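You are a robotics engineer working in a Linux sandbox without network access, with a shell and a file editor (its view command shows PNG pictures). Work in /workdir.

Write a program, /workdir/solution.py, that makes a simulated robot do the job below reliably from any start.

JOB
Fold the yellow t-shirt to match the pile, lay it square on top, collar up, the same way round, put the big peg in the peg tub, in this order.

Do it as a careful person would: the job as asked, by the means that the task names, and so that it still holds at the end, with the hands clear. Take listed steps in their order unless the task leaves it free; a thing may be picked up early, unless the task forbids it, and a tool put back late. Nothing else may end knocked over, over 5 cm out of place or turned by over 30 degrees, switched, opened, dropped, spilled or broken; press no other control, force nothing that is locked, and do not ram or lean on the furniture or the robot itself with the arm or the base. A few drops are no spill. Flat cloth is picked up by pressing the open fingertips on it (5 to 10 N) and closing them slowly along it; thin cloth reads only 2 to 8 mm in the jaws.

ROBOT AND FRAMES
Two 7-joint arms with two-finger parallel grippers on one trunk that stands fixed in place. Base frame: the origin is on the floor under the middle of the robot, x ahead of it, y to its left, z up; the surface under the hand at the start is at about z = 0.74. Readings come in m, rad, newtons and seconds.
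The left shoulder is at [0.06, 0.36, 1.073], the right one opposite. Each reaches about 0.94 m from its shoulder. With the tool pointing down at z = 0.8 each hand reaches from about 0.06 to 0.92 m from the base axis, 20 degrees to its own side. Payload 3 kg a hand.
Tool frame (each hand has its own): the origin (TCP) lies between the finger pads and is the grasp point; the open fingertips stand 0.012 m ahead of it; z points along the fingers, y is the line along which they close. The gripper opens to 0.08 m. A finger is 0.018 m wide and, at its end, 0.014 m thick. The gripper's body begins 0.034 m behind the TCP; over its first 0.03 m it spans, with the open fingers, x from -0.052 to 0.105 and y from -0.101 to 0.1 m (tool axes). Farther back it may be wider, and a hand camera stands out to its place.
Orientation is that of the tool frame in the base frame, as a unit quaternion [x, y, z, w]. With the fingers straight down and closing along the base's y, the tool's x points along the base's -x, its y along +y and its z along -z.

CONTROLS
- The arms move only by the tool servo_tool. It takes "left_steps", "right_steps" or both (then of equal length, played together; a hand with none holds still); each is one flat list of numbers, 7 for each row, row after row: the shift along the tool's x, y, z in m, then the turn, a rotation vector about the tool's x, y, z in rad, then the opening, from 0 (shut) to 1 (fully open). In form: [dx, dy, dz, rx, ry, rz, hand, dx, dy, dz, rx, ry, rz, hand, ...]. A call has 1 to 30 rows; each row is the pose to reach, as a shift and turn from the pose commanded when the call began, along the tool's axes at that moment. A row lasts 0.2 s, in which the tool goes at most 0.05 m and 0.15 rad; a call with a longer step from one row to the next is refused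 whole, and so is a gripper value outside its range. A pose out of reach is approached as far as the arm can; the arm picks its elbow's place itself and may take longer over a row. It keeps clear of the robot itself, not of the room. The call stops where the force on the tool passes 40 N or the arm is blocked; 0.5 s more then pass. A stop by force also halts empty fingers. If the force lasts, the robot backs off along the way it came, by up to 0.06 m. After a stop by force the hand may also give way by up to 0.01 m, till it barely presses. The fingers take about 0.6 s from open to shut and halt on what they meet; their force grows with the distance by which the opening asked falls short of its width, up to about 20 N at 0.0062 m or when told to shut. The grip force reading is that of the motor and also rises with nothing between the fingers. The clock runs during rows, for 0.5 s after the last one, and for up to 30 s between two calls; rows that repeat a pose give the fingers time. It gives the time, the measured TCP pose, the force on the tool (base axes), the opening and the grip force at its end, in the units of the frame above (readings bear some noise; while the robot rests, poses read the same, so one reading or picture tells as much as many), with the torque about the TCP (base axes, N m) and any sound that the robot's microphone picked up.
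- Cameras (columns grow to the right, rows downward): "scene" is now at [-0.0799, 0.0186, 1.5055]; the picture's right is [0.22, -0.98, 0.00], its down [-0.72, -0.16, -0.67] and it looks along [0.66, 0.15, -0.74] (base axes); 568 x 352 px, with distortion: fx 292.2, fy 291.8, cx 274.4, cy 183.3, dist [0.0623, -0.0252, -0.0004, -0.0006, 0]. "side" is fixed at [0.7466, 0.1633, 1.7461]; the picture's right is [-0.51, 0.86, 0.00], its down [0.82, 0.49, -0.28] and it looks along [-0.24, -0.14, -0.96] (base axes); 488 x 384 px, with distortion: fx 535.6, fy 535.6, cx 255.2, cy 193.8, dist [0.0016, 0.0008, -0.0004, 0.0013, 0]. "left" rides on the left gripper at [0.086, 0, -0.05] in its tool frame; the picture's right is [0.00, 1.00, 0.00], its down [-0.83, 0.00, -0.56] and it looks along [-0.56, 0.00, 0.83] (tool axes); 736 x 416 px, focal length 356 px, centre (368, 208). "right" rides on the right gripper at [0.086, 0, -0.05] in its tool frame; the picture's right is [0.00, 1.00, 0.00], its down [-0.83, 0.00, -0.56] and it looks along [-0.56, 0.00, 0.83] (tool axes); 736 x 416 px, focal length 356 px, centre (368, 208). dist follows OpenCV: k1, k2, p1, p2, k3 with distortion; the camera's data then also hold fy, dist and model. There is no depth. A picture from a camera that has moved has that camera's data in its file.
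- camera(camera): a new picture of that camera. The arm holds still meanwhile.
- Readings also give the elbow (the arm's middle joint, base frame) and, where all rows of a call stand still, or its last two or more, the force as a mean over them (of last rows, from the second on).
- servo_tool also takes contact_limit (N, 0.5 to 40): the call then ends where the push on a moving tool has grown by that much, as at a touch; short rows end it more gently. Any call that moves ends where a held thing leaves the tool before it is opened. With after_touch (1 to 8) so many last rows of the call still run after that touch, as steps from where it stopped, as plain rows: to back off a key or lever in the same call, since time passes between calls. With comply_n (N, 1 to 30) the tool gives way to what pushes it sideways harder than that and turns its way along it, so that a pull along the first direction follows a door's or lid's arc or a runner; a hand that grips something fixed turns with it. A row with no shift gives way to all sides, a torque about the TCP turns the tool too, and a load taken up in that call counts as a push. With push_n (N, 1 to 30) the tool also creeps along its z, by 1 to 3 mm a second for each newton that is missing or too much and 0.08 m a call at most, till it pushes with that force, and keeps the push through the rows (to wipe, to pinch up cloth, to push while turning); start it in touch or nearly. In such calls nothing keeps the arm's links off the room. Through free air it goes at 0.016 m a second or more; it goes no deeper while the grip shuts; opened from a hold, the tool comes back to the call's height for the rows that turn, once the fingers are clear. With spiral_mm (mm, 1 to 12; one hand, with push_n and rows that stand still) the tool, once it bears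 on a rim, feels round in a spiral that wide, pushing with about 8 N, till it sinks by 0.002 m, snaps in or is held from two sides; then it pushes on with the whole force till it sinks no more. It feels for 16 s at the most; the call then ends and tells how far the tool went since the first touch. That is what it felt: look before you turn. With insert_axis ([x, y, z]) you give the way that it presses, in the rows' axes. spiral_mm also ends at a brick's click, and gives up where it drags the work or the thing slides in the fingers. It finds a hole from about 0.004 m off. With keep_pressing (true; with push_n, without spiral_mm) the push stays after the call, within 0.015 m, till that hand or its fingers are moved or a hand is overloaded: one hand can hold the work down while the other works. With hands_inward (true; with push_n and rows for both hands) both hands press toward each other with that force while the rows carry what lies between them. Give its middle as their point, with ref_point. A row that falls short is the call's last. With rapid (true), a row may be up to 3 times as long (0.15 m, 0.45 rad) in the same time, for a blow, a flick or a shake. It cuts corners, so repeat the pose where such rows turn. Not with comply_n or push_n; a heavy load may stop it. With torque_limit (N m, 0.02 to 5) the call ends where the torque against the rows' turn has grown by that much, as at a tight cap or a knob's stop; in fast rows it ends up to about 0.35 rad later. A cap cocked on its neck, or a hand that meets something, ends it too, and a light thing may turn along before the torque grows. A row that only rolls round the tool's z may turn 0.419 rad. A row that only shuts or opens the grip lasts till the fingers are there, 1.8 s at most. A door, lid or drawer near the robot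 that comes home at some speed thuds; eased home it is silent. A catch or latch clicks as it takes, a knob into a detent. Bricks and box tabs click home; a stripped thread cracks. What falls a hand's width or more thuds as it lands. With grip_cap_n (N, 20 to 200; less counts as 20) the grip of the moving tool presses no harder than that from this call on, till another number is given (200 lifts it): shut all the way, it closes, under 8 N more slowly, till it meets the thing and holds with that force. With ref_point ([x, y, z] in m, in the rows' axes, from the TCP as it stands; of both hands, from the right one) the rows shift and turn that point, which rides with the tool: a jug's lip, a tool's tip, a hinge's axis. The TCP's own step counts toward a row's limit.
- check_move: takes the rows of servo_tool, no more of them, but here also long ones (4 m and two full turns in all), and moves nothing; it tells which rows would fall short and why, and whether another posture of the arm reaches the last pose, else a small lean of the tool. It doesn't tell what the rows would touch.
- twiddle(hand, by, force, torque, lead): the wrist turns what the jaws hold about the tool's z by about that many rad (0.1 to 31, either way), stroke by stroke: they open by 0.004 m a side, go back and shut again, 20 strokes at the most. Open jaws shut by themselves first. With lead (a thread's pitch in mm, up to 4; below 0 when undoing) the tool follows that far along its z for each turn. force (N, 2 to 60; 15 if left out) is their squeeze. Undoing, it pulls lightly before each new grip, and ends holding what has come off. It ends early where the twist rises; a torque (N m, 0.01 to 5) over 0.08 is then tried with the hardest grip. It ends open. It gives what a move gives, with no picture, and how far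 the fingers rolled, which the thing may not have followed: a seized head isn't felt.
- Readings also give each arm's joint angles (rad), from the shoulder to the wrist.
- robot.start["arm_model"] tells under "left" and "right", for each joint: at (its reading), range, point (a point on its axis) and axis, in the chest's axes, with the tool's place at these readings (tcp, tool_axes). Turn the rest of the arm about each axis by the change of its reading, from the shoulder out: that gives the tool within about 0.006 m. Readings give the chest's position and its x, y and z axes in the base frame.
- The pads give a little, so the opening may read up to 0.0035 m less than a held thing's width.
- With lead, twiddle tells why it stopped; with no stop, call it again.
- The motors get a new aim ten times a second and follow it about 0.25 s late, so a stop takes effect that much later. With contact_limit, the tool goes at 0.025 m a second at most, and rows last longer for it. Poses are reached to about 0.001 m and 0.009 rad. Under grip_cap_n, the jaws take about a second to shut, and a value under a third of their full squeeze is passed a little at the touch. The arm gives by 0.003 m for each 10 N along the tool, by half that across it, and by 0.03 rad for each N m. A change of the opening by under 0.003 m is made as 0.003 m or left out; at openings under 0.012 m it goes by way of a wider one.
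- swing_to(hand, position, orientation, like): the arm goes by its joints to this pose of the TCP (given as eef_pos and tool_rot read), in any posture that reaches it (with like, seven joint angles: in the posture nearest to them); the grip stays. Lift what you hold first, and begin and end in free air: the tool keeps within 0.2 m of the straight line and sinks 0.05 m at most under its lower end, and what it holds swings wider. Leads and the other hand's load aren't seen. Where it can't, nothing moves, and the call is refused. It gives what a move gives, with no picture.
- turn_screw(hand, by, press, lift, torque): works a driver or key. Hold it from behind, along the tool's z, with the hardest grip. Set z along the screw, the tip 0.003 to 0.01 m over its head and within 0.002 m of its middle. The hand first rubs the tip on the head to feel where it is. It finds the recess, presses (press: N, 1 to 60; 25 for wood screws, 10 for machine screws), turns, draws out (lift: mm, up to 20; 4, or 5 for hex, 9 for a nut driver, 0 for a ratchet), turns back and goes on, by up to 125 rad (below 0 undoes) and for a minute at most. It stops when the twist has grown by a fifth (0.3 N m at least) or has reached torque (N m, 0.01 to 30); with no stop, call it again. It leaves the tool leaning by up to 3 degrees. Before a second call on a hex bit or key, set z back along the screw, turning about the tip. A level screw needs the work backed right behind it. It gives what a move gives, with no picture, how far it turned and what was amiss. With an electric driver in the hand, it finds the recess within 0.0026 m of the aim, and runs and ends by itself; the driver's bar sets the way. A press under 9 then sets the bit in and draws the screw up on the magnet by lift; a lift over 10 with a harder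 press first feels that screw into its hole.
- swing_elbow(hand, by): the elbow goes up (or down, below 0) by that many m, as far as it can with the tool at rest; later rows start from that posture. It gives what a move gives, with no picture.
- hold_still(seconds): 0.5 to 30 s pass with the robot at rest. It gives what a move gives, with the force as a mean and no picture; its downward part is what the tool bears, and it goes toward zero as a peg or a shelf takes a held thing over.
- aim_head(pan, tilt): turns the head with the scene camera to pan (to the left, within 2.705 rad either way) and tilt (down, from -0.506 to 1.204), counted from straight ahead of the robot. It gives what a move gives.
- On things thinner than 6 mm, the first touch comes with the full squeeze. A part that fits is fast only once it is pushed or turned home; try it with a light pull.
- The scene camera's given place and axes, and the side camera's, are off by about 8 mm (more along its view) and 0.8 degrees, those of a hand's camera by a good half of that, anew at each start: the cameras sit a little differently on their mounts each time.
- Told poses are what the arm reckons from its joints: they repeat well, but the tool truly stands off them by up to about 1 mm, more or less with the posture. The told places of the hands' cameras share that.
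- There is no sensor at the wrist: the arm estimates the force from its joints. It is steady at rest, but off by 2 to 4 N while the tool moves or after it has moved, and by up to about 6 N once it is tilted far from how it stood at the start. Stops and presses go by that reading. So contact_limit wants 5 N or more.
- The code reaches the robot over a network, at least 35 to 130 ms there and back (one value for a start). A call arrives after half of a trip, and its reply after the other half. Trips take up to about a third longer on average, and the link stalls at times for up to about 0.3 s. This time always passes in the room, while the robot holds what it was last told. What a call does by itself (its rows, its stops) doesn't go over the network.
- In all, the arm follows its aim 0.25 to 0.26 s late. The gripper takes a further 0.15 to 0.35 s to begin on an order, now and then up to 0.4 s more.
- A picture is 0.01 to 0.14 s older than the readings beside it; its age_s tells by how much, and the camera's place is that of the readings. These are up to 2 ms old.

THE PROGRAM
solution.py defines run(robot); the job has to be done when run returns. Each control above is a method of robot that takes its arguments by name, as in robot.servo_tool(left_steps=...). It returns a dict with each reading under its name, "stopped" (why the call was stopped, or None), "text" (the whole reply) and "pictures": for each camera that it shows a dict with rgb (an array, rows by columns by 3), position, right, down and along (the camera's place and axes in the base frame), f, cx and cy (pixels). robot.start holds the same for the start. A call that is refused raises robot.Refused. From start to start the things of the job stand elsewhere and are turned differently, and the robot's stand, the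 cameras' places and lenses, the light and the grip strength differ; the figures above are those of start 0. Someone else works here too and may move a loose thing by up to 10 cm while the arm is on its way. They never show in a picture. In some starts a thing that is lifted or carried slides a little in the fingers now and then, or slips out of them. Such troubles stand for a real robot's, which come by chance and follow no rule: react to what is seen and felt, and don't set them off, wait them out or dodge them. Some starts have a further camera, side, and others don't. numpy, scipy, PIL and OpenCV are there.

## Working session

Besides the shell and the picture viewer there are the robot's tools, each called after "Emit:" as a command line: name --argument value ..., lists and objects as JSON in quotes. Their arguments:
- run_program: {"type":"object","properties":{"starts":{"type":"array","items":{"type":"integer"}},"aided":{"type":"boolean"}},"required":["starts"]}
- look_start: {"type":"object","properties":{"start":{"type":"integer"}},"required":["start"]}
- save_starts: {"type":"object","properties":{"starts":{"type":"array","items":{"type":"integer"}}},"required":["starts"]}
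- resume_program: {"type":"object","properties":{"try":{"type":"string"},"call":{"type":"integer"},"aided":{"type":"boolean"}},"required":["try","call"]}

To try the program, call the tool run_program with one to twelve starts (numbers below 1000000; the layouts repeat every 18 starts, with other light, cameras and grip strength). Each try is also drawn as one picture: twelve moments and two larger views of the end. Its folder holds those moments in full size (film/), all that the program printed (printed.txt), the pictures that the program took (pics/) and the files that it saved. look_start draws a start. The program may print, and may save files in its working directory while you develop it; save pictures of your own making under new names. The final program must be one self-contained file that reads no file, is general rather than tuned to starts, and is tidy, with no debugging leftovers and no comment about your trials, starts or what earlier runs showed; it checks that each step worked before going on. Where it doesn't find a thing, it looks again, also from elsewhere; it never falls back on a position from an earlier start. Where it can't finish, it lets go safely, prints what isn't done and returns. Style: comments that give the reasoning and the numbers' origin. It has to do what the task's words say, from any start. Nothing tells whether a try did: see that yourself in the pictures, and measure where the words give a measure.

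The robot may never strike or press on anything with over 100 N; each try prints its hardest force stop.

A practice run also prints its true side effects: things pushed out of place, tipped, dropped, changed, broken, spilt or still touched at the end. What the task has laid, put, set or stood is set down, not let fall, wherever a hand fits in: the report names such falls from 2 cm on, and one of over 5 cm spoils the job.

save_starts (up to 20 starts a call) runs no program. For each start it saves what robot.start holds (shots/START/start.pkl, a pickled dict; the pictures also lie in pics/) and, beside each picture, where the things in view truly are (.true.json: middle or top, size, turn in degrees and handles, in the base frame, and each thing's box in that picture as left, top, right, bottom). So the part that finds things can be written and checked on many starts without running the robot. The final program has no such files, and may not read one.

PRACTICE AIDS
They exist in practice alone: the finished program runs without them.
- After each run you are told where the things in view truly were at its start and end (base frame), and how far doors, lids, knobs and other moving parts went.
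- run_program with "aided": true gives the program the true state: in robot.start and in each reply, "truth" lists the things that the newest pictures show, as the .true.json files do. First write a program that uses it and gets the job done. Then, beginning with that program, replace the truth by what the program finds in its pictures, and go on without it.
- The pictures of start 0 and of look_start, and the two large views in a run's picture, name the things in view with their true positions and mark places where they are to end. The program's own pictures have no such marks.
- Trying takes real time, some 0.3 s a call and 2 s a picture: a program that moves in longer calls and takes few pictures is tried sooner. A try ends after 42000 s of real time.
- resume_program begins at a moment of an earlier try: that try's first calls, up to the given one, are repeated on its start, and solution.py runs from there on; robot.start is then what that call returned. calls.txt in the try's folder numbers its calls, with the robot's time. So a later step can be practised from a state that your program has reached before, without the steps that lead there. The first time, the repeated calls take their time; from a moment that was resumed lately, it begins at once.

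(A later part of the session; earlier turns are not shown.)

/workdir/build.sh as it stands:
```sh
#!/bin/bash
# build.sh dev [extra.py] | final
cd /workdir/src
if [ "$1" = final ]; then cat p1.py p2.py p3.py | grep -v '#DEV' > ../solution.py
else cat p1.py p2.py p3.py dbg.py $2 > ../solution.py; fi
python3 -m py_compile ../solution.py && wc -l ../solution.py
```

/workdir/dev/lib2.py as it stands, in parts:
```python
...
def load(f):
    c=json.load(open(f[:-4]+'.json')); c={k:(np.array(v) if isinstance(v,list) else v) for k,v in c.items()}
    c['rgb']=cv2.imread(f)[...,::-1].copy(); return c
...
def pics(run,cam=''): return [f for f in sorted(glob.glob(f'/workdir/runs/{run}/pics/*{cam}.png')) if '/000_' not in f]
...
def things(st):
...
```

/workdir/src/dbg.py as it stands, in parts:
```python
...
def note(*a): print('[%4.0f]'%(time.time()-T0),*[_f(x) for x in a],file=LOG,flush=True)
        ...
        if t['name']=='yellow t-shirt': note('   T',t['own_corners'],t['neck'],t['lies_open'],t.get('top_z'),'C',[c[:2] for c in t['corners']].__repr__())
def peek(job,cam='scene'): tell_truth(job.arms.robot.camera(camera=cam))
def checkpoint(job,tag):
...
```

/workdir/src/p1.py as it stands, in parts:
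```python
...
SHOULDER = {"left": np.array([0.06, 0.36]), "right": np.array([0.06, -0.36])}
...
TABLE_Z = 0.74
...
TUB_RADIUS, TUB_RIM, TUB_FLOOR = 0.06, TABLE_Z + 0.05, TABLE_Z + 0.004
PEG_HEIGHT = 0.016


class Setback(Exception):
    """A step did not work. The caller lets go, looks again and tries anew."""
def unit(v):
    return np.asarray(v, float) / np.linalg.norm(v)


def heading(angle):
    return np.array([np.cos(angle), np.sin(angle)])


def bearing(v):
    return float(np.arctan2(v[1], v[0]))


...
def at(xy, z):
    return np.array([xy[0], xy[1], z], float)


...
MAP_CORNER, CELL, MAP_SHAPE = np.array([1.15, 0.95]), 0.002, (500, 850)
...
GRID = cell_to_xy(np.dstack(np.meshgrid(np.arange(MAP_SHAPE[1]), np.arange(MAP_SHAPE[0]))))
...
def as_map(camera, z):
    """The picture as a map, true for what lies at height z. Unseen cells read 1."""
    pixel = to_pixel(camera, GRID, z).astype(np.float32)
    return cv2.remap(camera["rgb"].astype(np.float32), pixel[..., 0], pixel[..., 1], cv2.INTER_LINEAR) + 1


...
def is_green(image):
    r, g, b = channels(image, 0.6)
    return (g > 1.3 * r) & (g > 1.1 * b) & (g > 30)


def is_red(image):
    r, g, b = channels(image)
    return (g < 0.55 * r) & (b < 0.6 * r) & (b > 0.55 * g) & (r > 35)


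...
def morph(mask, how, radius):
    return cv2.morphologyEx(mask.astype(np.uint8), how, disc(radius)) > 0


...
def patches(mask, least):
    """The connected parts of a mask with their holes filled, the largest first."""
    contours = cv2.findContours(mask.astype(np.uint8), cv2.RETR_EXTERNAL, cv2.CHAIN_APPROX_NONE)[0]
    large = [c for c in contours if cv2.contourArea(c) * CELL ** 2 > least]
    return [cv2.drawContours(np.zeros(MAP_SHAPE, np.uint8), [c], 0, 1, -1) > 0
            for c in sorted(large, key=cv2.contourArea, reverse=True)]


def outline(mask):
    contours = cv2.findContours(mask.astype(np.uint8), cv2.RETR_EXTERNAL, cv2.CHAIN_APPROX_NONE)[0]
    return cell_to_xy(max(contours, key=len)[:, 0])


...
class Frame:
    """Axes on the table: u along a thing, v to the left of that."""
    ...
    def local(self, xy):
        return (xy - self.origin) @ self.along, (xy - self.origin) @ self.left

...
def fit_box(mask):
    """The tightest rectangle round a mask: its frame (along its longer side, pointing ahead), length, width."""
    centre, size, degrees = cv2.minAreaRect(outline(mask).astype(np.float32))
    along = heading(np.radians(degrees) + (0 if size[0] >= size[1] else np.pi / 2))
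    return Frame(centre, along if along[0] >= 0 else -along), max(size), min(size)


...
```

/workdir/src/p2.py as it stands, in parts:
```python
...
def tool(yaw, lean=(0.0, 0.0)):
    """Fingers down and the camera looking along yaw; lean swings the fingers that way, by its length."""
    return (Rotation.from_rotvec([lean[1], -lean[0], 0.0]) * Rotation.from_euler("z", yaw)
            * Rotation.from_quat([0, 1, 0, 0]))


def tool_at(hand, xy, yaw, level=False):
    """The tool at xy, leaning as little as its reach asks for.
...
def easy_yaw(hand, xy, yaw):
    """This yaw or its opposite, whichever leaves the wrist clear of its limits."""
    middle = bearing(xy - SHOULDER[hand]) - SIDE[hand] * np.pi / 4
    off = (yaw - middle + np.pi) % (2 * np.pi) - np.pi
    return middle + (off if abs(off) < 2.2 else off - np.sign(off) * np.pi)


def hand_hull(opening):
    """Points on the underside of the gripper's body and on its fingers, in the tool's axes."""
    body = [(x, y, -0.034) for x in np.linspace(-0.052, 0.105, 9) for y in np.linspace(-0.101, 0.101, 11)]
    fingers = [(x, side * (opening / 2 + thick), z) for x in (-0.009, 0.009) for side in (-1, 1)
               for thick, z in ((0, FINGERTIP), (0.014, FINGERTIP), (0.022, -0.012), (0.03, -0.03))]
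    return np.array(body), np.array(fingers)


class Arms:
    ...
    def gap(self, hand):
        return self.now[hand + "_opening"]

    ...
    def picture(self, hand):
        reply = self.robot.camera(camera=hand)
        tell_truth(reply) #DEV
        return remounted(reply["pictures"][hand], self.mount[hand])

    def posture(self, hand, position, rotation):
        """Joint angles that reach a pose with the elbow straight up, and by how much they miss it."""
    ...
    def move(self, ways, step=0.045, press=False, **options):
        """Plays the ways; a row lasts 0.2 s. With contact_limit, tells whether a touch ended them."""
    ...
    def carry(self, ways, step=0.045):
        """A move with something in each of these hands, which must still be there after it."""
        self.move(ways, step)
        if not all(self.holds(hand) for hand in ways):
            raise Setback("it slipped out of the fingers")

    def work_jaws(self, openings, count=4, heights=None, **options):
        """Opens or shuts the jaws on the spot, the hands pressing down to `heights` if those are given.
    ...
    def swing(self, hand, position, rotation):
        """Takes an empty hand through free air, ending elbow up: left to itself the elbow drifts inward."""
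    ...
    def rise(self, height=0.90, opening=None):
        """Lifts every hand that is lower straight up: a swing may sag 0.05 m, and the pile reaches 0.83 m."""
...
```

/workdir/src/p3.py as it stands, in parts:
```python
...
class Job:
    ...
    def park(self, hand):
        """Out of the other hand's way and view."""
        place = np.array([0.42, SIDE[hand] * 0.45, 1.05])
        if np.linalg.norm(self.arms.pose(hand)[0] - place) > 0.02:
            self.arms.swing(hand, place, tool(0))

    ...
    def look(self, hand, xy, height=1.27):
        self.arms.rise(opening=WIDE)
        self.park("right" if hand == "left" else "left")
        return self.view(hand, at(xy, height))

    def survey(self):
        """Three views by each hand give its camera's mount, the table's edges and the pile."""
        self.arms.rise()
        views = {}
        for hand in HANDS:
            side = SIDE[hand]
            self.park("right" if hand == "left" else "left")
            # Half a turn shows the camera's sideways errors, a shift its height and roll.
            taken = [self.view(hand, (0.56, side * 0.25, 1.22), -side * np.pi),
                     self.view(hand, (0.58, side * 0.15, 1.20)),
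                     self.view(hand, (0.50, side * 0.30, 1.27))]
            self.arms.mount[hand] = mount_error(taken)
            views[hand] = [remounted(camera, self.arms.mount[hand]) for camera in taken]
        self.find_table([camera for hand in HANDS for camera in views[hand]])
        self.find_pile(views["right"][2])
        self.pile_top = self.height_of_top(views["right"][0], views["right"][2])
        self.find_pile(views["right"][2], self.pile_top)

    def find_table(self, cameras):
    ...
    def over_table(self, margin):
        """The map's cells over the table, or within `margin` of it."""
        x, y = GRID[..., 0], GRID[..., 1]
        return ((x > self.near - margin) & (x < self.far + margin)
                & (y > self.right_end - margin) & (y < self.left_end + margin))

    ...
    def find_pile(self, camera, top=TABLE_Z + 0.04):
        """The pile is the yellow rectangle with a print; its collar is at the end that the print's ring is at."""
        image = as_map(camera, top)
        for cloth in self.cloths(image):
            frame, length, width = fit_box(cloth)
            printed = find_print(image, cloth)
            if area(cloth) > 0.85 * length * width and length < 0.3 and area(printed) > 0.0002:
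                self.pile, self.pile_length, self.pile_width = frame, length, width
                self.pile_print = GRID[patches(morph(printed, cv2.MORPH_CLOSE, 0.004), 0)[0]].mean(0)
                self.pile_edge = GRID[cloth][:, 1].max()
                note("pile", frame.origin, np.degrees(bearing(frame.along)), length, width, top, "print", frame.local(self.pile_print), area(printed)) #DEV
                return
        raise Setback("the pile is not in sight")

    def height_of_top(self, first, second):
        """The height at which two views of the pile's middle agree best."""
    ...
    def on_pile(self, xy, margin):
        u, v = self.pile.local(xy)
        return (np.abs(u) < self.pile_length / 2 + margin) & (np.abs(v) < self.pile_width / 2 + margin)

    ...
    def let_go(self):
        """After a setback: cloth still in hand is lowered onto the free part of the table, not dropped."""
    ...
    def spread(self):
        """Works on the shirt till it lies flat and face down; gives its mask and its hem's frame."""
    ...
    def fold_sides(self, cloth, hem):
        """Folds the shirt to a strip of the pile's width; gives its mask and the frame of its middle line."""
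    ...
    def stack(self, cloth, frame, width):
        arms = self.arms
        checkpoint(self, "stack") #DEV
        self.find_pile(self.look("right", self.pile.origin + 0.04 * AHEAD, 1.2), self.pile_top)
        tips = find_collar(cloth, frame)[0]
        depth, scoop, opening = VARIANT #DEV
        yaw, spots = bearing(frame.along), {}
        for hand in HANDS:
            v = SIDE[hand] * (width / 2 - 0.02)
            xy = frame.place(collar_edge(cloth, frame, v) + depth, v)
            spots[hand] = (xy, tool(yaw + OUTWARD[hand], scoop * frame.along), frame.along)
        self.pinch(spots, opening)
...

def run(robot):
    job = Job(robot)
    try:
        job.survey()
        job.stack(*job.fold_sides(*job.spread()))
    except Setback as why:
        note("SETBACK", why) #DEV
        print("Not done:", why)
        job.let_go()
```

```bash
cd /workdir; ls runs | tail -30; ls dev; ls runs/015_start*/pics | head -40; cat shots/0/pics/000_scene.true.json | head -c 3000
```

```text
006_start2
006_start3
006_start5
006_start6
006_start9
007_start0
007_start1
007_start10
007_start11
007_start14
007_start15
007_start17
007_start2
007_start3
007_start5
007_start6
007_start9
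008_start10
009_start10
010_start10
011_start10
012_start10
013_start10
014_start10
015_start10
015_start12
015_start13
015_start16
015_start4
015_start7
base.py
cal.py
e1.py
e2.py
e3.py
e4.py
e5.py
e6.py
e7.py
e8.py
f1.py
kin.py
lib.py
lib2.py
mont.py
ops.py
show.py
tops.py
vis.py
runs/015_start10/pics:
000_left.json
000_left.png
000_right.json
000_right.png
000_scene.json
000_scene.png
000_side.json
000_side.png
002_left.json
002_left.png
005_left.json
005_left.png
007_left.json
007_left.png
010_left.json
010_left.png
014_right.json
014_right.png
016_right.json
016_right.png
019_right.json
019_right.png
022_right.json
022_right.png

runs/015_start12/pics:
000_left.json
000_left.png
000_right.json
000_right.png
000_scene.json
000_scene.png
000_side.json
000_side.png
002_left.json
002_left.png
004_left.json
004_left.png
007_left.json
{"time_s": 0.0, "things": [{"name": "yellow t-shirt", "centre": [0.519, 0.344, 0.762], "corners": [[0.624, 0.38, 0.75], [0.458, 0.457, 0.745], [0.41, 0.321, 0.755], [0.527, 0.249, 0.757]], "top_z": 0.805, "own_corners": [[0.47, 0.318, 0.743], [0.523, 0.35, 0.742], [0.555, 0.283, 0.741], [0.47, 0.456, 0.742]], "lies_open": 0.22, "neck": [0.563, 0.381, 0.742], "box": [176, 163, 243, 216]}, {"name": "big peg", "centre": [0.694, -0.053, 0.748], "size": [0.072, 0.02, 0.016], "yaw": -11.0, "tilt": 0, "foot_top_z": [0.74, 0.756], "box": [331, 162, 340, 178]}, {"name": "peg tub", "top": [0.65, -0.256, 0.744], "size": [0.075, 0.075], "yaw": 26.0}, {"name": "peg tub", "centre": [0.65, -0.256, 0.765], "size": [0.12, 0.12, 0.05], "yaw": 26.0, "tilt": 0, "foot_top_z": [0.74, 0.79], "box": [380, 167, 420, 202]}, {"name": "folded yellow t-shirt", "centre": [0.41, -0.269, 0.771], "size": [0.189, 0.229, 0.021], "yaw": -92.0, "tilt": 0, "foot_top_z": [0.761,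 0.782], "box": [376, 212, 449, 292]}, {"name": "folded yellow t-shirt", "centre": [0.409, -0.28, 0.75], "size": [0.189, 0.229, 0.021], "yaw": -95.0, "tilt": 0, "foot_top_z": [0.738, 0.762], "box": [377, 247, 446, 298]}]}
```

View /workdir/start0/pics/000_side.png

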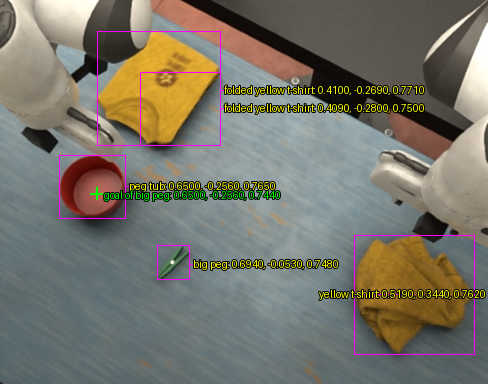

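```bash
cd /workdir; cat > /tmp/a.py <<'E'
exec(open('/workdir/dev/lib2.py').read())
for st in range(18):
    T=things(st)
    p=T['folded yellow t-shirt']; g=T['big peg']; t=T['peg tub']; s=T['yellow t-shirt']
    fr=Frame(p['c'][:2],heading(np.radians(p['yaw']+90)))
    print(st,'pile',p['c'][:2],p['yaw']+90,'peg',g['c'][:2],g['yaw'],'peg uv',np.round(fr.local(g['c'][:2]),3),'tub',t['c'][:2],'d',round(np.linalg.norm(t['c'][:2]-g['c'][:2]),3),'tub uv',np.round(fr.local(t['c'][:2]),3),'shirt',s['c'][:2], 'r',round(np.linalg.norm(g['c'][:2]-SHOULDER['right']),2))
E
python3 /tmp/a.py; cat dev/mont.py
```

```text
0 pile [ 0.41  -0.269] -2.0 peg [ 0.694 -0.053] -11.0 peg uv [0.276 0.226] tub [ 0.65  -0.256] d 0.208 tub uv [0.239 0.021] shirt [0.519 0.344] r 0.7
1 pile [ 0.459 -0.298] 3.0 peg [ 0.707 -0.155] -16.0 peg uv [0.255 0.13 ] tub [ 0.68 -0.37] d 0.217 tub uv [ 0.217 -0.083] shirt [0.578 0.22 ] r 0.68
2 pile [ 0.467 -0.334] 6.0 peg [ 0.589 -0.121] 52.0 peg uv [0.144 0.199] tub [ 0.68 -0.42] d 0.313 tub uv [ 0.203 -0.108] shirt [0.553 0.213] r 0.58
3 pile [ 0.364 -0.337] 2.0 peg [ 0.76  -0.246] -3.0 peg uv [0.399 0.077] tub [ 0.58 -0.47] d 0.287 tub uv [ 0.211 -0.14 ] shirt [0.387 0.136] r 0.71
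4 pile [ 0.46  -0.277] 5.0 peg [ 0.657 -0.204] 100.0 peg uv [0.203 0.056] tub [ 0.68 -0.42] d 0.217 tub uv [ 0.207 -0.162] shirt [0.474 0.211] r 0.62
5 pile [ 0.52  -0.198] 2.0 peg [ 0.831 -0.209] 159.0 peg uv [ 0.31  -0.022] tub [ 0.73 -0.32] d 0.15 tub uv [ 0.206 -0.129] shirt [0.539 0.325] r 0.79
6 pile [ 0.46  -0.225] 5.0 peg [0.761 0.065] -83.0 peg uv [0.325 0.263] tub [ 0.68 -0.27] d 0.345 tub uv [ 0.215 -0.064] shirt [0.501 0.388] r 0.82
7 pile [ 0.459 -0.281] -4.0 peg [ 0.65  -0.145] -138.0 peg uv [0.181 0.149] tub [ 0.68 -0.37] d 0.227 tub uv [ 0.227 -0.073] shirt [0.594 0.213] r 0.63
8 pile [ 0.424 -0.367] 0.0 peg [ 0.595 -0.121] 50.0 peg uv [0.171 0.246] tub [ 0.63 -0.47] d 0.351 tub uv [ 0.206 -0.103] shirt [0.487 0.113] r 0.59
9 pile [ 0.402 -0.166] -13.0 peg [ 0.616 -0.028] 124.0 peg uv [0.177 0.183] tub [ 0.58 -0.37] d 0.344 tub uv [ 0.219 -0.159] shirt [0.433 0.315] r 0.65
10 pile [ 0.415 -0.152] -1.0 peg [ 0.619 -0.097] -74.0 peg uv [0.203 0.059] tub [ 0.63 -0.22] d 0.123 tub uv [ 0.216 -0.064] shirt [0.501 0.436] r 0.62
11 pile [ 0.403 -0.406] 2.0 peg [ 0.563 -0.169] -4.0 peg uv [0.168 0.231] tub [ 0.63 -0.47] d 0.308 tub uv [ 0.225 -0.072] shirt [0.56 0.16] r 0.54
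12 pile [ 0.37  -0.244] 3.0 peg [ 0.618 -0.071] 5.0 peg uv [0.257 0.16 ] tub [ 0.58 -0.37] d 0.301 tub uv [ 0.203 -0.137] shirt [0.428 0.203] r 0.63
13 pile [ 0.399 -0.242] 2.0 peg [ 0.579 -0.128] -101.0 peg uv [0.184 0.108] tub [ 0.63 -0.32] d 0.199 tub uv [ 0.228 -0.086] shirt [0.473 0.352] r 0.57
14 pile [ 0.367 -0.24 ] 7.0 peg [0.676 0.022] -56.0 peg uv [0.339 0.222] tub [ 0.58 -0.27] d 0.307 tub uv [ 0.208 -0.056] shirt [0.398 0.307] r 0.72
15 pile [ 0.369 -0.32 ] 2.0 peg [ 0.593 -0.014] -164.0 peg uv [0.235 0.298] tub [ 0.58 -0.37] d 0.356 tub uv [ 0.209 -0.057] shirt [0.392 0.218] r 0.64
16 pile [ 0.352 -0.332] 2.0 peg [ 0.697 -0.193] -121.0 peg uv [0.35  0.127] tub [ 0.58 -0.37] d 0.212 tub uv [ 0.227 -0.046] shirt [0.48  0.267] r 0.66
17 pile [ 0.52  -0.155] 2.0 peg [ 0.811 -0.098] -65.0 peg uv [0.293 0.047] tub [ 0.73 -0.32] d 0.236 tub uv [ 0.204 -0.172] shirt [0.627 0.283] r 0.8
import cv2, numpy as np
def mont(ims, cols, w=None, h=None, labels=None):
    if w is None: h,w=ims[0].shape[:2]
    rows=(len(ims)+cols-1)//cols
    M=np.zeros((rows*h,cols*w,3),np.uint8)
    for i,im in enumerate(ims):
        if im.ndim==2: im=np.dstack([im]*3)
        s=min(w/im.shape[1],h/im.shape[0])
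        im=cv2.resize(im,(int(im.shape[1]*s),int(im.shape[0]*s)),interpolation=cv2.INTER_AREA if s<1 else cv2.INTER_CUBIC)
        if labels: cv2.putText(im,str(labels[i]),(4,18),0,0.6,(255,255,255),2)
        M[(i//cols)*h:(i//cols)*h+im.shape[0],(i%cols)*w:(i%cols)*w+im.shape[1]]=im
    return M
```

```bash
cd /workdir/src; python3 - <<'E'
import re
s=open('p1.py').read()
s=s.replace('''PEG_HEIGHT = 0.016
''','''PEG_LENGTH, PEG_HEIGHT = 0.072, 0.016
SHIRT_THICKNESS = 0.055     # freshly folded, before it settles
''')
s+='''

def find_peg(camera, within):
    """The frame of the largest green bar in that part of the map, or None."""
    green = is_green(as_map(camera, TABLE_Z + 0.7 * PEG_HEIGHT)) & within
    for patch in patches(morph(green, cv2.MORPH_CLOSE, 0.006), 0.0003):
        frame, length, width = fit_box(patch)
        if 0.7 < length / PEG_LENGTH < 1.35 and width < 0.6 * length:
            return frame
    return None


def find_tub(camera, within):
    """The middle of the red tub's rim, or None."""
    red = is_red(as_map(camera, TUB_RIM)) & within
    for patch in patches(morph(red, cv2.MORPH_CLOSE, 0.006), 0.004):
        edge, start = outline(patch), GRID[patch].mean(0)
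        # On the camera's side the outline is the tub's foot; a robust fit keeps to the rim.
        fit = least_squares(lambda c: np.linalg.norm(edge - c, axis=1) - TUB_RADIUS, start, loss="cauchy", f_scale=0.002)
        if np.mean(np.abs(fit.fun) < 0.004) > 0.4:
            return fit.x
    return None
'''
open('p1.py','w').write(s)
s=open('p3.py').read()
s=s.replace('''        self.pile_top = self.height_of_top(views["right"][0], views["right"][2])
        self.find_pile(views["right"][2], self.pile_top)
''','''        self.pile_face = self.height_of_top(views["right"][0], views["right"][2])
        self.pile_top = self.pile_face + 0.007      # the collar and the folds stand this much over the chest
        self.find_pile(views["right"][2], self.pile_face)
''')
s=s.replace('''"""The pile is the yellow rectangle with a print; its collar is at the end that the print's ring is at."""''','''"""The pile is the yellow rectangle with a print."""''')
s=s.replace("1.2), self.pile_top)","1.2), self.pile_face)")
i=s.index('def run(robot)')
s=s[:i].rstrip()+'''

    # ------------------------------------------------------------ the peg

    def see_peg_and_tub(self):
        """Looks from above, and from further places till both are found."""
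        self.peg = self.tub = None
        for hand, xy in (("right", (0.62, -0.24)), ("right", (0.58, -0.42)), ("right", (0.62, -0.05)),
                         ("left", (0.60, 0.20))):
            camera = self.look(hand, xy, 1.22)
            self.peg = self.peg or find_peg(camera, self.over_table(0))
            self.tub = find_tub(camera, self.over_table(0.02)) if self.tub is None else self.tub
            if self.peg and self.tub is not None:
                note("peg", self.peg.origin, np.degrees(bearing(self.peg.along)), "tub", self.tub) #DEV
                return
        raise Setback("the peg is not in sight" if self.peg is None else "the tub is not in sight")

    def peg_in_tub(self):
        return np.linalg.norm(self.peg.origin - self.tub) < TUB_RADIUS - 0.015

    def clear_pose(self, hand, xy, yaws, stack_top, floor=TABLE_Z):
        """The most upright pose with the fingers round a peg at xy and the hand clear of pile and tub, or None."""
        body, fingers = hand_hull(0.04)
        options = []
        for yaw in yaws:
            for lean in [np.zeros(2)] + [a * heading(yaw + k * np.pi / 4) for a in (0.15, 0.3, 0.45, 0.6) for k in range(8)]:
                rotation = tool(yaw, lean)
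                if abs(rotation.as_matrix()[2, 1]) > 0.22:      # both fingers have to get down beside the peg
                    continue
                position = at(xy, floor + 0.005 - rotation.apply(fingers)[:, 2].min())
                points = position + rotation.apply(body if floor > TABLE_Z else np.vstack([body, fingers]))
                by_tub = np.linalg.norm(points[:, :2] - self.tub, axis=1) < TUB_RADIUS + 0.012
                under = np.where(self.on_pile(points[:, :2], 0.025), stack_top, np.where(by_tub, TUB_RIM, 0))
                room = min((points[:, 2] - under).min(), points[:len(body), 2].min() - TABLE_Z - 0.01)
                out = xy - SHOULDER[hand]
                if room > 0 and np.linalg.norm(out) < 0.79 + 0.17 * lean @ unit(out):
                    turn = abs(easy_yaw(hand, xy, yaw) - yaw + 1) % (2 * np.pi) > 2
                    options.append((np.linalg.norm(lean) - 20 * min(room, 0.012) + 0.2 * turn, position, rotation))
        for _, position, rotation in sorted(options, key=lambda option: option[0])[:8]:
            if self.arms.posture(hand, position, rotation)[1] < 0.002:
                return position, rotation
        return None

    def grip_pose(self, hand, stack_top):
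        yaw = bearing(self.peg.along)
        return self.clear_pose(hand, self.peg.origin, (yaw, yaw + np.pi), stack_top)

    def take_peg(self, hand, stack_top):
        """Grips the peg. It is looked at again from close by, as it may have been moved meanwhile."""
        arms = self.arms
        for attempt in range(4):
            pose = self.grip_pose(hand, stack_top)
            if pose is None:
                raise Setback("there is no room for the hand at the peg")
            position, rotation = pose
            if attempt == 0:
                arms.rise()
                self.park("left" if hand == "right" else "right")
            if attempt == 0 or (arms.pose(hand)[1].inv() * rotation).magnitude() > 1:
                arms.rise()
                arms.swing(hand, at(position, 0.90), rotation)
            arms.move({hand: [(at(position, 0.85), rotation, 0.05)]})
            aimed, self.peg = self.peg, find_peg(arms.picture(hand), self.over_table(0))
            if self.peg is None:
                raise Setback("the peg is no longer where it was")
            note("peg close", self.peg.origin, np.degrees(bearing(self.peg.along))) #DEV
            if np.linalg.norm(self.peg.origin - aimed.origin) < 0.008 and abs(self.peg.along @ aimed.along) > 0.99:
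                break
        else:
            raise Setback("the peg does not lie still")
        position = at(self.peg.origin, position[2])
        arms.move({hand: [(at(position, max(position[2] + 0.045, stack_top - 0.02)), None, 0.04)]}, 0.025)
        arms.move({hand: [(position,)]}, contact_limit=6)
        if arms.pose(hand)[0][2] > position[2] + 0.006:
            raise Setback("the hand met something on its way to the peg")
        arms.work_jaws({hand: 0}, count=7, grip_cap_n=20)
        if not 0.008 < arms.gap(hand) < 0.028:
            raise Setback("the fingers missed the peg")

    def set_down(self, hand, position):
        """Lowers the held peg till it stands, and leaves straight up with the jaws just open enough."""
        arms = self.arms
        arms.move({hand: [(position - [0, 0, 0.002],)]}, contact_limit=6)
        if arms.pose(hand)[0][2] > position[2] + 0.015:
            raise Setback("the peg met something on its way down")
        arms.work_jaws({hand: arms.gap(hand) + 0.014})
        arms.rise()

    def peg_aside(self, hand, stack_top):
        """Moves the peg to the nearest place out of the shirt's way where the hand will get at it later."""
        places = GRID[::10, ::10][self.over_table(-0.07)[::10, ::10]]
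        places = places[(places[:, 1] < -0.1) & ~self.on_pile(places, 0.13)
                        & (np.linalg.norm(places - self.tub, axis=1) > TUB_RADIUS + 0.1)
                        & (np.linalg.norm(places - SHOULDER["right"], axis=1) < 0.74)]
        places = sorted(places, key=lambda xy: np.linalg.norm(xy - self.peg.origin))
        self.take_peg(hand, stack_top)
        arms = self.arms
        position, rotation = arms.pose(hand)
        yaw = bearing(-rotation.apply([1, 0, 0]))
        for xy in places[:40]:
            goal = self.clear_pose(hand, xy, yaw + np.array([0, 0.6, -0.6, 1.2, -1.2]), self.pile_top + SHIRT_THICKNESS)
            if goal:
                break
        else:
            goal = position, rotation
        note("aside to", goal[0]) #DEV
        high = max(stack_top, TUB_RIM) - 0.01
        arms.carry({hand: [(at(position, high),), (at(goal[0], high), goal[1])]}, 0.03)
        self.set_down(hand, goal[0])

    def clear_peg(self):
        """The peg must neither lie under the shirt nor be shut in by the finished pile."""
        for _ in range(4):
            try:
                self.see_peg_and_tub()
                in_lane = self.peg.origin[1] + PEG_LENGTH / 2 * abs(self.peg.along[1]) > -0.03
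                if self.peg_in_tub() or not in_lane and self.grip_pose("right", self.pile_top + SHIRT_THICKNESS):
                    return
                self.peg_aside("right" if self.grip_pose("right", self.pile_top) else "left", self.pile_top)
            except Setback as why:
                note("SETBACK", why) #DEV
                self.let_go()

    def peg_to_tub(self):
        arms, stack_top = self.arms, self.pile_top + SHIRT_THICKNESS
        self.see_peg_and_tub()
        if self.peg_in_tub():
            return True
        if not self.grip_pose("right", stack_top):
            self.peg_aside("left", stack_top)
            return False
        self.take_peg("right", stack_top)
        arms.carry({"right": [(at(arms.pose("right")[0], 0.83),)]}, 0.025)
        for _ in range(3):
            yaw = bearing(-arms.pose("right")[1].apply([1, 0, 0]))
            yaws = sorted(np.arange(-1.2, 3.2, 0.2) + bearing(self.tub - SHOULDER["right"]), key=lambda a: abs(a - yaw))
            goal = self.clear_pose("right", self.tub, yaws, stack_top, TUB_FLOOR)
            if goal is None:
                raise Setback("there is no room for the hand at the tub")
            arms.carry({"right": self.turning_way(at(goal[0], 0.84), goal[1])}, 0.03)
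            aimed, self.tub = self.tub, find_tub(arms.picture("right"), self.over_table(0.02))
            note("tub close", self.tub if self.tub is not None else None) #DEV
            if self.tub is None or np.linalg.norm(self.tub - aimed) < 0.01:
                break
        self.set_down("right", goal[0])
        return False

    def turning_way(self, position, rotation):
        """The right hand's way to a pose, turning through the middle of the wrist's range."""
        start, turned = self.arms.pose("right")
        middle = bearing(position[:2] - SHOULDER["right"]) + np.pi / 4
        offs = [(bearing(-r.apply([1, 0, 0])) - middle + np.pi) % (2 * np.pi) - np.pi for r in (turned, rotation)]
        return [((start + position) / 2, tool_at("right", (start + position) / 2, middle + np.mean(offs))), (position, rotation)]


def run(robot):
    job = Job(robot)
    try:
        job.survey()
        job.clear_peg()
        job.stack(*job.fold_sides(*job.spread()))
    except Setback as why:
        note("SETBACK", why) #DEV
        print("Not done:", why)
        job.let_go()
    for _ in range(6):
        try:
            if job.peg_to_tub():
                break
        except Setback as why:
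            note("SETBACK", why) #DEV
            job.let_go()
'''
open('p3.py','w').write(s)
s=open('dbg.py').read()
s=s.replace("def peek","""        if t['name'] in ('big peg','peg tub') and 'centre' in t and PEGT: note('   T',t['name'],t['centre'],t['yaw'],t['tilt'])
PEGT=False
def peek""")
open('dbg.py','w').write(s)
open('x_peg.py','w').write('''
PEGT=True
def run(robot):
    job = Job(robot)
    job.survey()
    job.clear_peg()
    for _ in range(6):
        try:
            if job.peg_to_tub():
                note("IN TUB"); break
        except Setback as why:
            note("SETBACK", why)
            job.let_go()
''')
E
cd ..; ./build.sh dev x_peg.py
cat > /tmp/a.py <<'E'
exec(open('/workdir/dev/lib2.py').read())
W=np.ones(MAP_SHAPE,bool)
for run in sorted(os.listdir('/workdir/runs')):
    if not run.startswith('015'): continue
    st=int(run.split('start')[1]); T=things(st)
    for f in pics(run,'right'):
        c=load(f); p=find_peg(c,W); t=find_tub(c,W)
        print(st,f[-13:],None if p is None else (np.round(p.origin-T['big peg']['c'][:2],3),round((np.degrees(bearing(p.along))-T['big peg']['yaw']+90)%180-90)),None if t is None else np.round(t-T['peg tub']['c'][:2],3))
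E
python3 /tmp/a.py
```

```text
1113 ../solution.py
10 014_right.png (array([ 0.003, -0.004]), -2) [ 0.004 -0.003]
10 016_right.png (array([0.001, 0.001]), -2) [0.002 0.002]
10 019_right.png (array([-0.003, -0.001]), -2) [-0.001  0.   ]
10 022_right.png (array([ 0.004, -0.002]), 1) [ 0.003 -0.001]
12 014_right.png (array([-0.   ,  0.005]), -1) [-0.002  0.003]
12 016_right.png (array([-0.002, -0.002]), 1) None
12 019_right.png (array([ 0.005, -0.003]), 1) [ 0.004 -0.005]
12 022_right.png (array([-0.001,  0.005]), 2) [-0.002  0.002]
13 014_right.png (array([ 0.006, -0.007]), 0) [ 0.007 -0.007]
13 016_right.png (array([0.005, 0.006]), 0) [0.006 0.005]
13 019_right.png (array([-0.007,  0.005]), 0) [-0.005  0.005]
13 022_right.png (array([ 0.005, -0.007]), -2) [ 0.007 -0.007]
16 014_right.png (array([0.003, 0.002]), -2) [0.003 0.   ]
16 016_right.png (array([ 0.003, -0.   ]), 1) None
16 019_right.png (array([0.002, 0.   ]), 0) [ 0.002 -0.002]
16 022_right.png (array([0.002, 0.001]), -3) [ 0.002 -0.001]
4 014_right.png (array([0.001, 0.003]), 1) [-0.     0.004]
4 016_right.png (array([-0.002,  0.006]), -3) None
4 019_right.png (array([-0.007, -0.001]), 1) [-0.006 -0.001]
4 022_right.png (array([0.002, 0.002]), 1) [-0.     0.006]
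7 014_right.png (array([ 0.   , -0.002]), 3) [-0.001 -0.002]
7 016_right.png (array([ 0.004, -0.001]), 3) None
7 019_right.png (array([0.007, 0.003]), 3) [0.006 0.003]
7 022_right.png (array([ 0.001, -0.002]), 1) [-0.001 -0.002]
```

Emit:
run_program --starts '[0,4,5,6,9,10,13,14,15,17,3,11]' --aided true

```text
start 0: the program ran to its end; ended at 60 s after 33 calls; force stops 0; side effects: none; picture: runs/016_start0/film.png
truly, at the start (base frame, m): yellow t-shirt middle [0.519, 0.344, 0.762], its own corners (two of the hem, then the upper outer ends) [[0.47, 0.318, 0.743], [0.523, 0.35, 0.742], [0.555, 0.283, 0.741], [0.47, 0.456, 0.742]], the middle of its top edge [0.563, 0.381, 0.742], 22% lying open; big peg middle [0.694, -0.053, 0.748], turned -11.0 degrees; peg tub top [0.65, -0.256, 0.744], turned 26.0 degrees; peg tub middle [0.65, -0.256, 0.765], turned 26.0 degrees; folded yellow t-shirt middle [0.41, -0.269, 0.771], turned -92.0 degrees; folded yellow t-shirt middle [0.409, -0.28, 0.75], turned -95.0 degrees
truly, at the end (base frame, m): yellow t-shirt middle [0.519, 0.344, 0.762], its own corners (two of the hem, then the upper outer ends) [[0.47, 0.318, 0.743], [0.523, 0.35, 0.742], [0.555, 0.283, 0.741], [0.47, 0.456, 0.742]], the middle of its top edge [0.563, 0.381, 0.742], 22% lying open; big peg middle [0.648, -0.258, 0.752], turned -3.0 degrees; peg tub top [0.65, -0.256, 0.744], turned 26.0 degrees

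start 4: the program ran to its end; ended at 83 s after 46 calls; force stops 0; side effects: none; picture: runs/016_start4/film.png
truly, at the start (base frame, m): yellow t-shirt middle [0.474, 0.211, 0.762], its own corners (two of the hem, then the upper outer ends) [[0.423, 0.189, 0.743], [0.479, 0.216, 0.742], [0.505, 0.147, 0.741], [0.435, 0.327, 0.742]], the middle of its top edge [0.522, 0.244, 0.742], 22% lying open; big peg middle [0.657, -0.204, 0.748], turned 100.0 degrees; peg tub top [0.68, -0.42, 0.744], turned -90.0 degrees; folded yellow t-shirt middle [0.46, -0.277, 0.771], turned -85.0 degrees; folded yellow t-shirt middle [0.462, -0.282, 0.75], turned -87.0 degrees; peg tub middle [0.68, -0.42, 0.765], turned -90.0 degrees
truly, at the end (base frame, m): yellow t-shirt middle [0.474, 0.211, 0.762], its own corners (two of the hem, then the upper outer ends) [[0.423, 0.189, 0.743], [0.479, 0.216, 0.742], [0.505, 0.147, 0.741], [0.435, 0.327, 0.742]], the middle of its top edge [0.522, 0.244, 0.742], 22% lying open; big peg middle [0.678, -0.42, 0.752], turned 107.0 degrees; peg tub top [0.68, -0.42, 0.744], turned -90.0 degrees

start 5: the program ran to its end; ended at 65 s after 33 calls; force stops 0; side effects: none; picture: runs/016_start5/film.png
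truly, at the start (base frame, m): yellow t-shirt middle [0.539, 0.325, 0.762], its own corners (two of the hem, then the upper outer ends) [[0.485, 0.312, 0.743], [0.544, 0.33, 0.742], [0.559, 0.258, 0.741], [0.518, 0.446, 0.742]], the middle of its top edge [0.591, 0.35, 0.742], 22% lying open; big peg middle [0.831, -0.209, 0.748], turned 159.0 degrees; peg tub top [0.73, -0.32, 0.744], turned -90.0 degrees; folded yellow t-shirt middle [0.52, -0.198, 0.771], turned -88.0 degrees; folded yellow t-shirt middle [0.52, -0.205, 0.75], turned -90.0 degrees; peg tub middle [0.73, -0.32, 0.765], turned -90.0 degrees
truly, at the end (base frame, m): yellow t-shirt middle [0.539, 0.325, 0.762], its own corners (two of the hem, then the upper outer ends) [[0.485, 0.312, 0.743], [0.544, 0.33, 0.742], [0.559, 0.258, 0.741], [0.518, 0.446, 0.742]], the middle of its top edge [0.591, 0.35, 0.742], 22% lying open; big peg middle [0.73, -0.321, 0.752], turned -49.0 degrees; peg tub top [0.73, -0.32, 0.744], turned -90.0 degrees

start 6: the program ran to its end; ended at 85 s after 46 calls; force stops 0; side effects: none; picture: runs/016_start6/film.png
truly, at the start (base frame, m): yellow t-shirt middle [0.501, 0.388, 0.762], its own corners (two of the hem, then the upper outer ends) [[0.452, 0.36, 0.743], [0.504, 0.394, 0.742], [0.539, 0.329, 0.741], [0.447, 0.499, 0.742]], the middle of its top edge [0.543, 0.427, 0.742], 22% lying open; big peg middle [0.761, 0.065, 0.748], turned -83.0 degrees; peg tub top [0.68, -0.27, 0.744], turned -90.0 degrees; folded yellow t-shirt middle [0.46, -0.225, 0.771], turned -85.0 degrees; folded yellow t-shirt middle [0.462, -0.23, 0.75], turned -88.0 degrees
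truly, at the end (base frame, m): yellow t-shirt middle [0.501, 0.388, 0.762], its own corners (two of the hem, then the upper outer ends) [[0.452, 0.36, 0.743], [0.504, 0.394, 0.742], [0.539, 0.329, 0.741], [0.447, 0.499, 0.742]], the middle of its top edge [0.543, 0.427, 0.742], 22% lying open; big peg middle [0.683, -0.267, 0.752], turned -21.0 degrees; peg tub top [0.681, -0.271, 0.744], turned -90.0 degrees

start 9: the program ran to its end; ended at 85 s after 46 calls; force stops 0; side effects: none; picture: runs/016_start9/film.png
truly, at the start (base frame, m): yellow t-shirt middle [0.433, 0.315, 0.762], its own corners (two of the hem, then the upper outer ends) [[0.382, 0.292, 0.743], [0.437, 0.32, 0.742], [0.464, 0.252, 0.741], [0.39, 0.43, 0.742]], the middle of its top edge [0.479, 0.349, 0.742], 22% lying open; big peg middle [0.616, -0.028, 0.748], turned 124.0 degrees; peg tub top [0.58, -0.37, 0.744], turned -90.0 degrees; peg tub middle [0.58, -0.37, 0.765], turned -90.0 degrees; folded yellow t-shirt middle [0.402, -0.166, 0.771], turned -103.0 degrees; folded yellow t-shirt middle [0.399, -0.176, 0.75], turned -106.0 degrees
truly, at the end (base frame, m): yellow t-shirt middle [0.433, 0.315, 0.762], its own corners (two of the hem, then the upper outer ends) [[0.382, 0.292, 0.743], [0.437, 0.32, 0.742], [0.464, 0.252, 0.741], [0.39, 0.43, 0.742]], the middle of its top edge [0.479, 0.349, 0.742], 22% lying open; big peg middle [0.582, -0.37, 0.752], turned 127.0 degrees; peg tub top [0.58, -0.37, 0.744], turned -90.0 degrees

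start 10: the program ran to its end; ended at 83 s after 46 calls; force stops 0; side effects: none; picture: runs/016_start10/film.png
truly, at the start (base frame, m): yellow t-shirt middle [0.501, 0.436, 0.762], its own corners (two of the hem, then the upper outer ends) [[0.452, 0.409, 0.743], [0.504, 0.442, 0.742], [0.538, 0.377, 0.741], [0.448, 0.547, 0.742]], the middle of its top edge [0.544, 0.474, 0.742], 22% lying open; big peg middle [0.619, -0.097, 0.748], turned -74.0 degrees; peg tub top [0.63, -0.22, 0.744], turned -90.0 degrees; folded yellow t-shirt middle [0.415, -0.152, 0.771], turned -91.0 degrees; folded yellow t-shirt middle [0.413, -0.161, 0.75], turned -93.0 degrees; peg tub middle [0.63, -0.22, 0.765], turned -90.0 degrees
truly, at the end (base frame, m): yellow t-shirt middle [0.501, 0.436, 0.762], its own corners (two of the hem, then the upper outer ends) [[0.452, 0.409, 0.743], [0.504, 0.442, 0.742], [0.538, 0.377, 0.741], [0.448, 0.547, 0.742]], the middle of its top edge [0.544, 0.474, 0.742], 22% lying open; big peg middle [0.632, -0.221, 0.752], turned -17.0 degrees; peg tub top [0.631, -0.22, 0.744], turned -90.0 degrees

start 13: the program ran to its end; ended at 86 s after 46 calls; force stops 0; side effects: none; picture: runs/016_start13/film.png
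truly, at the start (base frame, m): yellow t-shirt middle [0.473, 0.352, 0.762], its own corners (two of the hem, then the upper outer ends) [[0.431, 0.315, 0.743], [0.475, 0.358, 0.742], [0.522, 0.302, 0.741], [0.397, 0.449, 0.742]], the middle of its top edge [0.506, 0.399, 0.742], 22% lying open; big peg middle [0.579, -0.128, 0.748], turned -101.0 degrees; peg tub top [0.63, -0.32, 0.744], turned -90.0 degrees; folded yellow t-shirt middle [0.399, -0.242, 0.771], turned -88.0 degrees; peg tub middle [0.63, -0.32, 0.765], turned -90.0 degrees; folded yellow t-shirt middle [0.398, -0.25, 0.75], turned -91.0 degrees
truly, at the end (base frame, m): yellow t-shirt middle [0.473, 0.352, 0.762], its own corners (two of the hem, then the upper outer ends) [[0.431, 0.315, 0.743], [0.475, 0.358, 0.742], [0.522, 0.302, 0.741], [0.397, 0.449, 0.742]], the middle of its top edge [0.506, 0.399, 0.742], 22% lying open; big peg middle [0.628, -0.322, 0.752], turned -38.0 degrees; peg tub top [0.63, -0.32, 0.744], turned -90.0 degrees

start 14: the program ran to its end; ended at 90 s after 46 calls; force stops 0; side effects: none; picture: runs/016_start14/film.png
truly, at the start (base frame, m): yellow t-shirt middle [0.398, 0.307, 0.762], its own corners (two of the hem, then the upper outer ends) [[0.347, 0.284, 0.743], [0.402, 0.312, 0.742], [0.429, 0.244, 0.741], [0.356, 0.423, 0.742]], the middle of its top edge [0.444, 0.341, 0.742], 22% lying open; big peg middle [0.676, 0.022, 0.748], turned -56.0 degrees; peg tub top [0.58, -0.27, 0.744], turned -90.0 degrees; peg tub middle [0.58, -0.27, 0.765], turned -90.0 degrees; folded yellow t-shirt middle [0.367, -0.24, 0.771], turned -83.0 degrees; folded yellow t-shirt middle [0.369, -0.244, 0.75], turned -86.0 degrees
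truly, at the end (base frame, m): yellow t-shirt middle [0.398, 0.307, 0.762], its own corners (two of the hem, then the upper outer ends) [[0.347, 0.284, 0.743], [0.402, 0.312, 0.742], [0.429, 0.244, 0.741], [0.356, 0.423, 0.742]], the middle of its top edge [0.444, 0.341, 0.742], 22% lying open; big peg middle [0.582, -0.27, 0.752], turned 170.0 degrees; peg tub top [0.58, -0.27, 0.744], turned -90.0 degrees

start 15: the program ran to its end; ended at 89 s after 46 calls; force stops 0; side effects: none; picture: runs/016_start15/film.png
truly, at the start (base frame, m): yellow t-shirt middle [0.392, 0.218, 0.762], its own corners (two of the hem, then the upper outer ends) [[0.341, 0.197, 0.743], [0.397, 0.223, 0.742], [0.422, 0.154, 0.741], [0.354, 0.335, 0.742]], the middle of its top edge [0.44, 0.25, 0.742], 22% lying open; big peg middle [0.593, -0.014, 0.748], turned -164.0 degrees; peg tub top [0.58, -0.37, 0.744], turned -90.0 degrees; peg tub middle [0.58, -0.37, 0.765], turned -90.0 degrees; folded yellow t-shirt middle [0.369, -0.32, 0.771], turned -88.0 degrees; folded yellow t-shirt middle [0.368, -0.327, 0.75], turned -90.0 degrees
truly, at the end (base frame, m): yellow t-shirt middle [0.392, 0.218, 0.762], its own corners (two of the hem, then the upper outer ends) [[0.341, 0.197, 0.743], [0.397, 0.223, 0.742], [0.422, 0.154, 0.741], [0.354, 0.335, 0.742]], the middle of its top edge [0.44, 0.25, 0.742], 22% lying open; big peg middle [0.584, -0.37, 0.752], turned -7.0 degrees; peg tub top [0.58, -0.37, 0.744], turned -90.0 degrees

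start 17: the program ran to its end; ended at 60 s after 33 calls; force stops 0; side effects: none; picture: runs/016_start17/film.png
truly, at the start (base frame, m): yellow t-shirt middle [0.627, 0.283, 0.762], its own corners (two of the hem, then the upper outer ends) [[0.572, 0.272, 0.743], [0.632, 0.288, 0.742], [0.645, 0.216, 0.741], [0.609, 0.405, 0.742]], the middle of its top edge [0.679, 0.308, 0.742], 22% lying open; big peg middle [0.811, -0.098, 0.748], turned -65.0 degrees; peg tub top [0.73, -0.32, 0.744], turned -90.0 degrees; folded yellow t-shirt middle [0.52, -0.155, 0.771], turned -88.0 degrees; folded yellow t-shirt middle [0.52, -0.162, 0.75], turned -90.0 degrees; peg tub middle [0.73, -0.32, 0.765], turned -90.0 degrees
truly, at the end (base frame, m): yellow t-shirt middle [0.627, 0.283, 0.762], its own corners (two of the hem, then the upper outer ends) [[0.572, 0.272, 0.743], [0.632, 0.288, 0.742], [0.645, 0.216, 0.741], [0.609, 0.405, 0.742]], the middle of its top edge [0.679, 0.308, 0.742], 22% lying open; big peg middle [0.731, -0.32, 0.752], turned -75.0 degrees; peg tub top [0.73, -0.321, 0.744], turned -90.0 degrees

start 3: the program ran to its end; ended at 65 s after 33 calls; force stops 0; side effects: none; picture: runs/016_start3/film.png
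truly, at the start (base frame, m): yellow t-shirt middle [0.387, 0.136, 0.762], its own corners (two of the hem, then the upper outer ends) [[0.332, 0.128, 0.743], [0.392, 0.14, 0.742], [0.4, 0.067, 0.741], [0.379, 0.259, 0.742]], the middle of its top edge [0.441, 0.156, 0.742], 22% lying open; big peg middle [0.76, -0.246, 0.748], turned -3.0 degrees; peg tub top [0.58, -0.47, 0.744], turned -90.0 degrees; folded yellow t-shirt middle [0.364, -0.337, 0.771], turned -88.0 degrees; peg tub middle [0.58, -0.47, 0.765], turned -90.0 degrees; folded yellow t-shirt middle [0.364, -0.345, 0.75], turned -91.0 degrees
truly, at the end (base frame, m): yellow t-shirt middle [0.387, 0.136, 0.762], its own corners (two of the hem, then the upper outer ends) [[0.332, 0.128, 0.743], [0.392, 0.14, 0.742], [0.4, 0.067, 0.741], [0.379, 0.259, 0.742]], the middle of its top edge [0.441, 0.156, 0.742], 22% lying open; big peg middle [0.583, -0.473, 0.752], turned 114.0 degrees; peg tub top [0.58, -0.47, 0.744], turned -90.0 degrees

start 11: the program ran to its end; ended at 68 s after 33 calls; force stops 0; side effects: none; picture: runs/016_start11/film.png
truly, at the start (base frame, m): yellow t-shirt middle [0.56, 0.16, 0.762], its own corners (two of the hem, then the upper outer ends) [[0.521, 0.12, 0.743], [0.562, 0.167, 0.742], [0.613, 0.114, 0.741], [0.478, 0.252, 0.742]], the middle of its top edge [0.591, 0.209, 0.742], 22% lying open; big peg middle [0.563, -0.169, 0.748], turned -4.0 degrees; peg tub top [0.63, -0.47, 0.744], turned -90.0 degrees; folded yellow t-shirt middle [0.403, -0.406, 0.771], turned -88.0 degrees; folded yellow t-shirt middle [0.402, -0.414, 0.75], turned -90.0 degrees; peg tub middle [0.63, -0.47, 0.765], turned -90.0 degrees
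truly, at the end (base frame, m): yellow t-shirt middle [0.56, 0.16, 0.762], its own corners (two of the hem, then the upper outer ends) [[0.521, 0.12, 0.743], [0.562, 0.167, 0.742], [0.613, 0.114, 0.741], [0.478, 0.252, 0.742]], the middle of its top edge [0.591, 0.209, 0.742], 22% lying open; big peg middle [0.631, -0.468, 0.752], turned 150.0 degrees; peg tub top [0.63, -0.47, 0.744], turned -90.0 degrees
```

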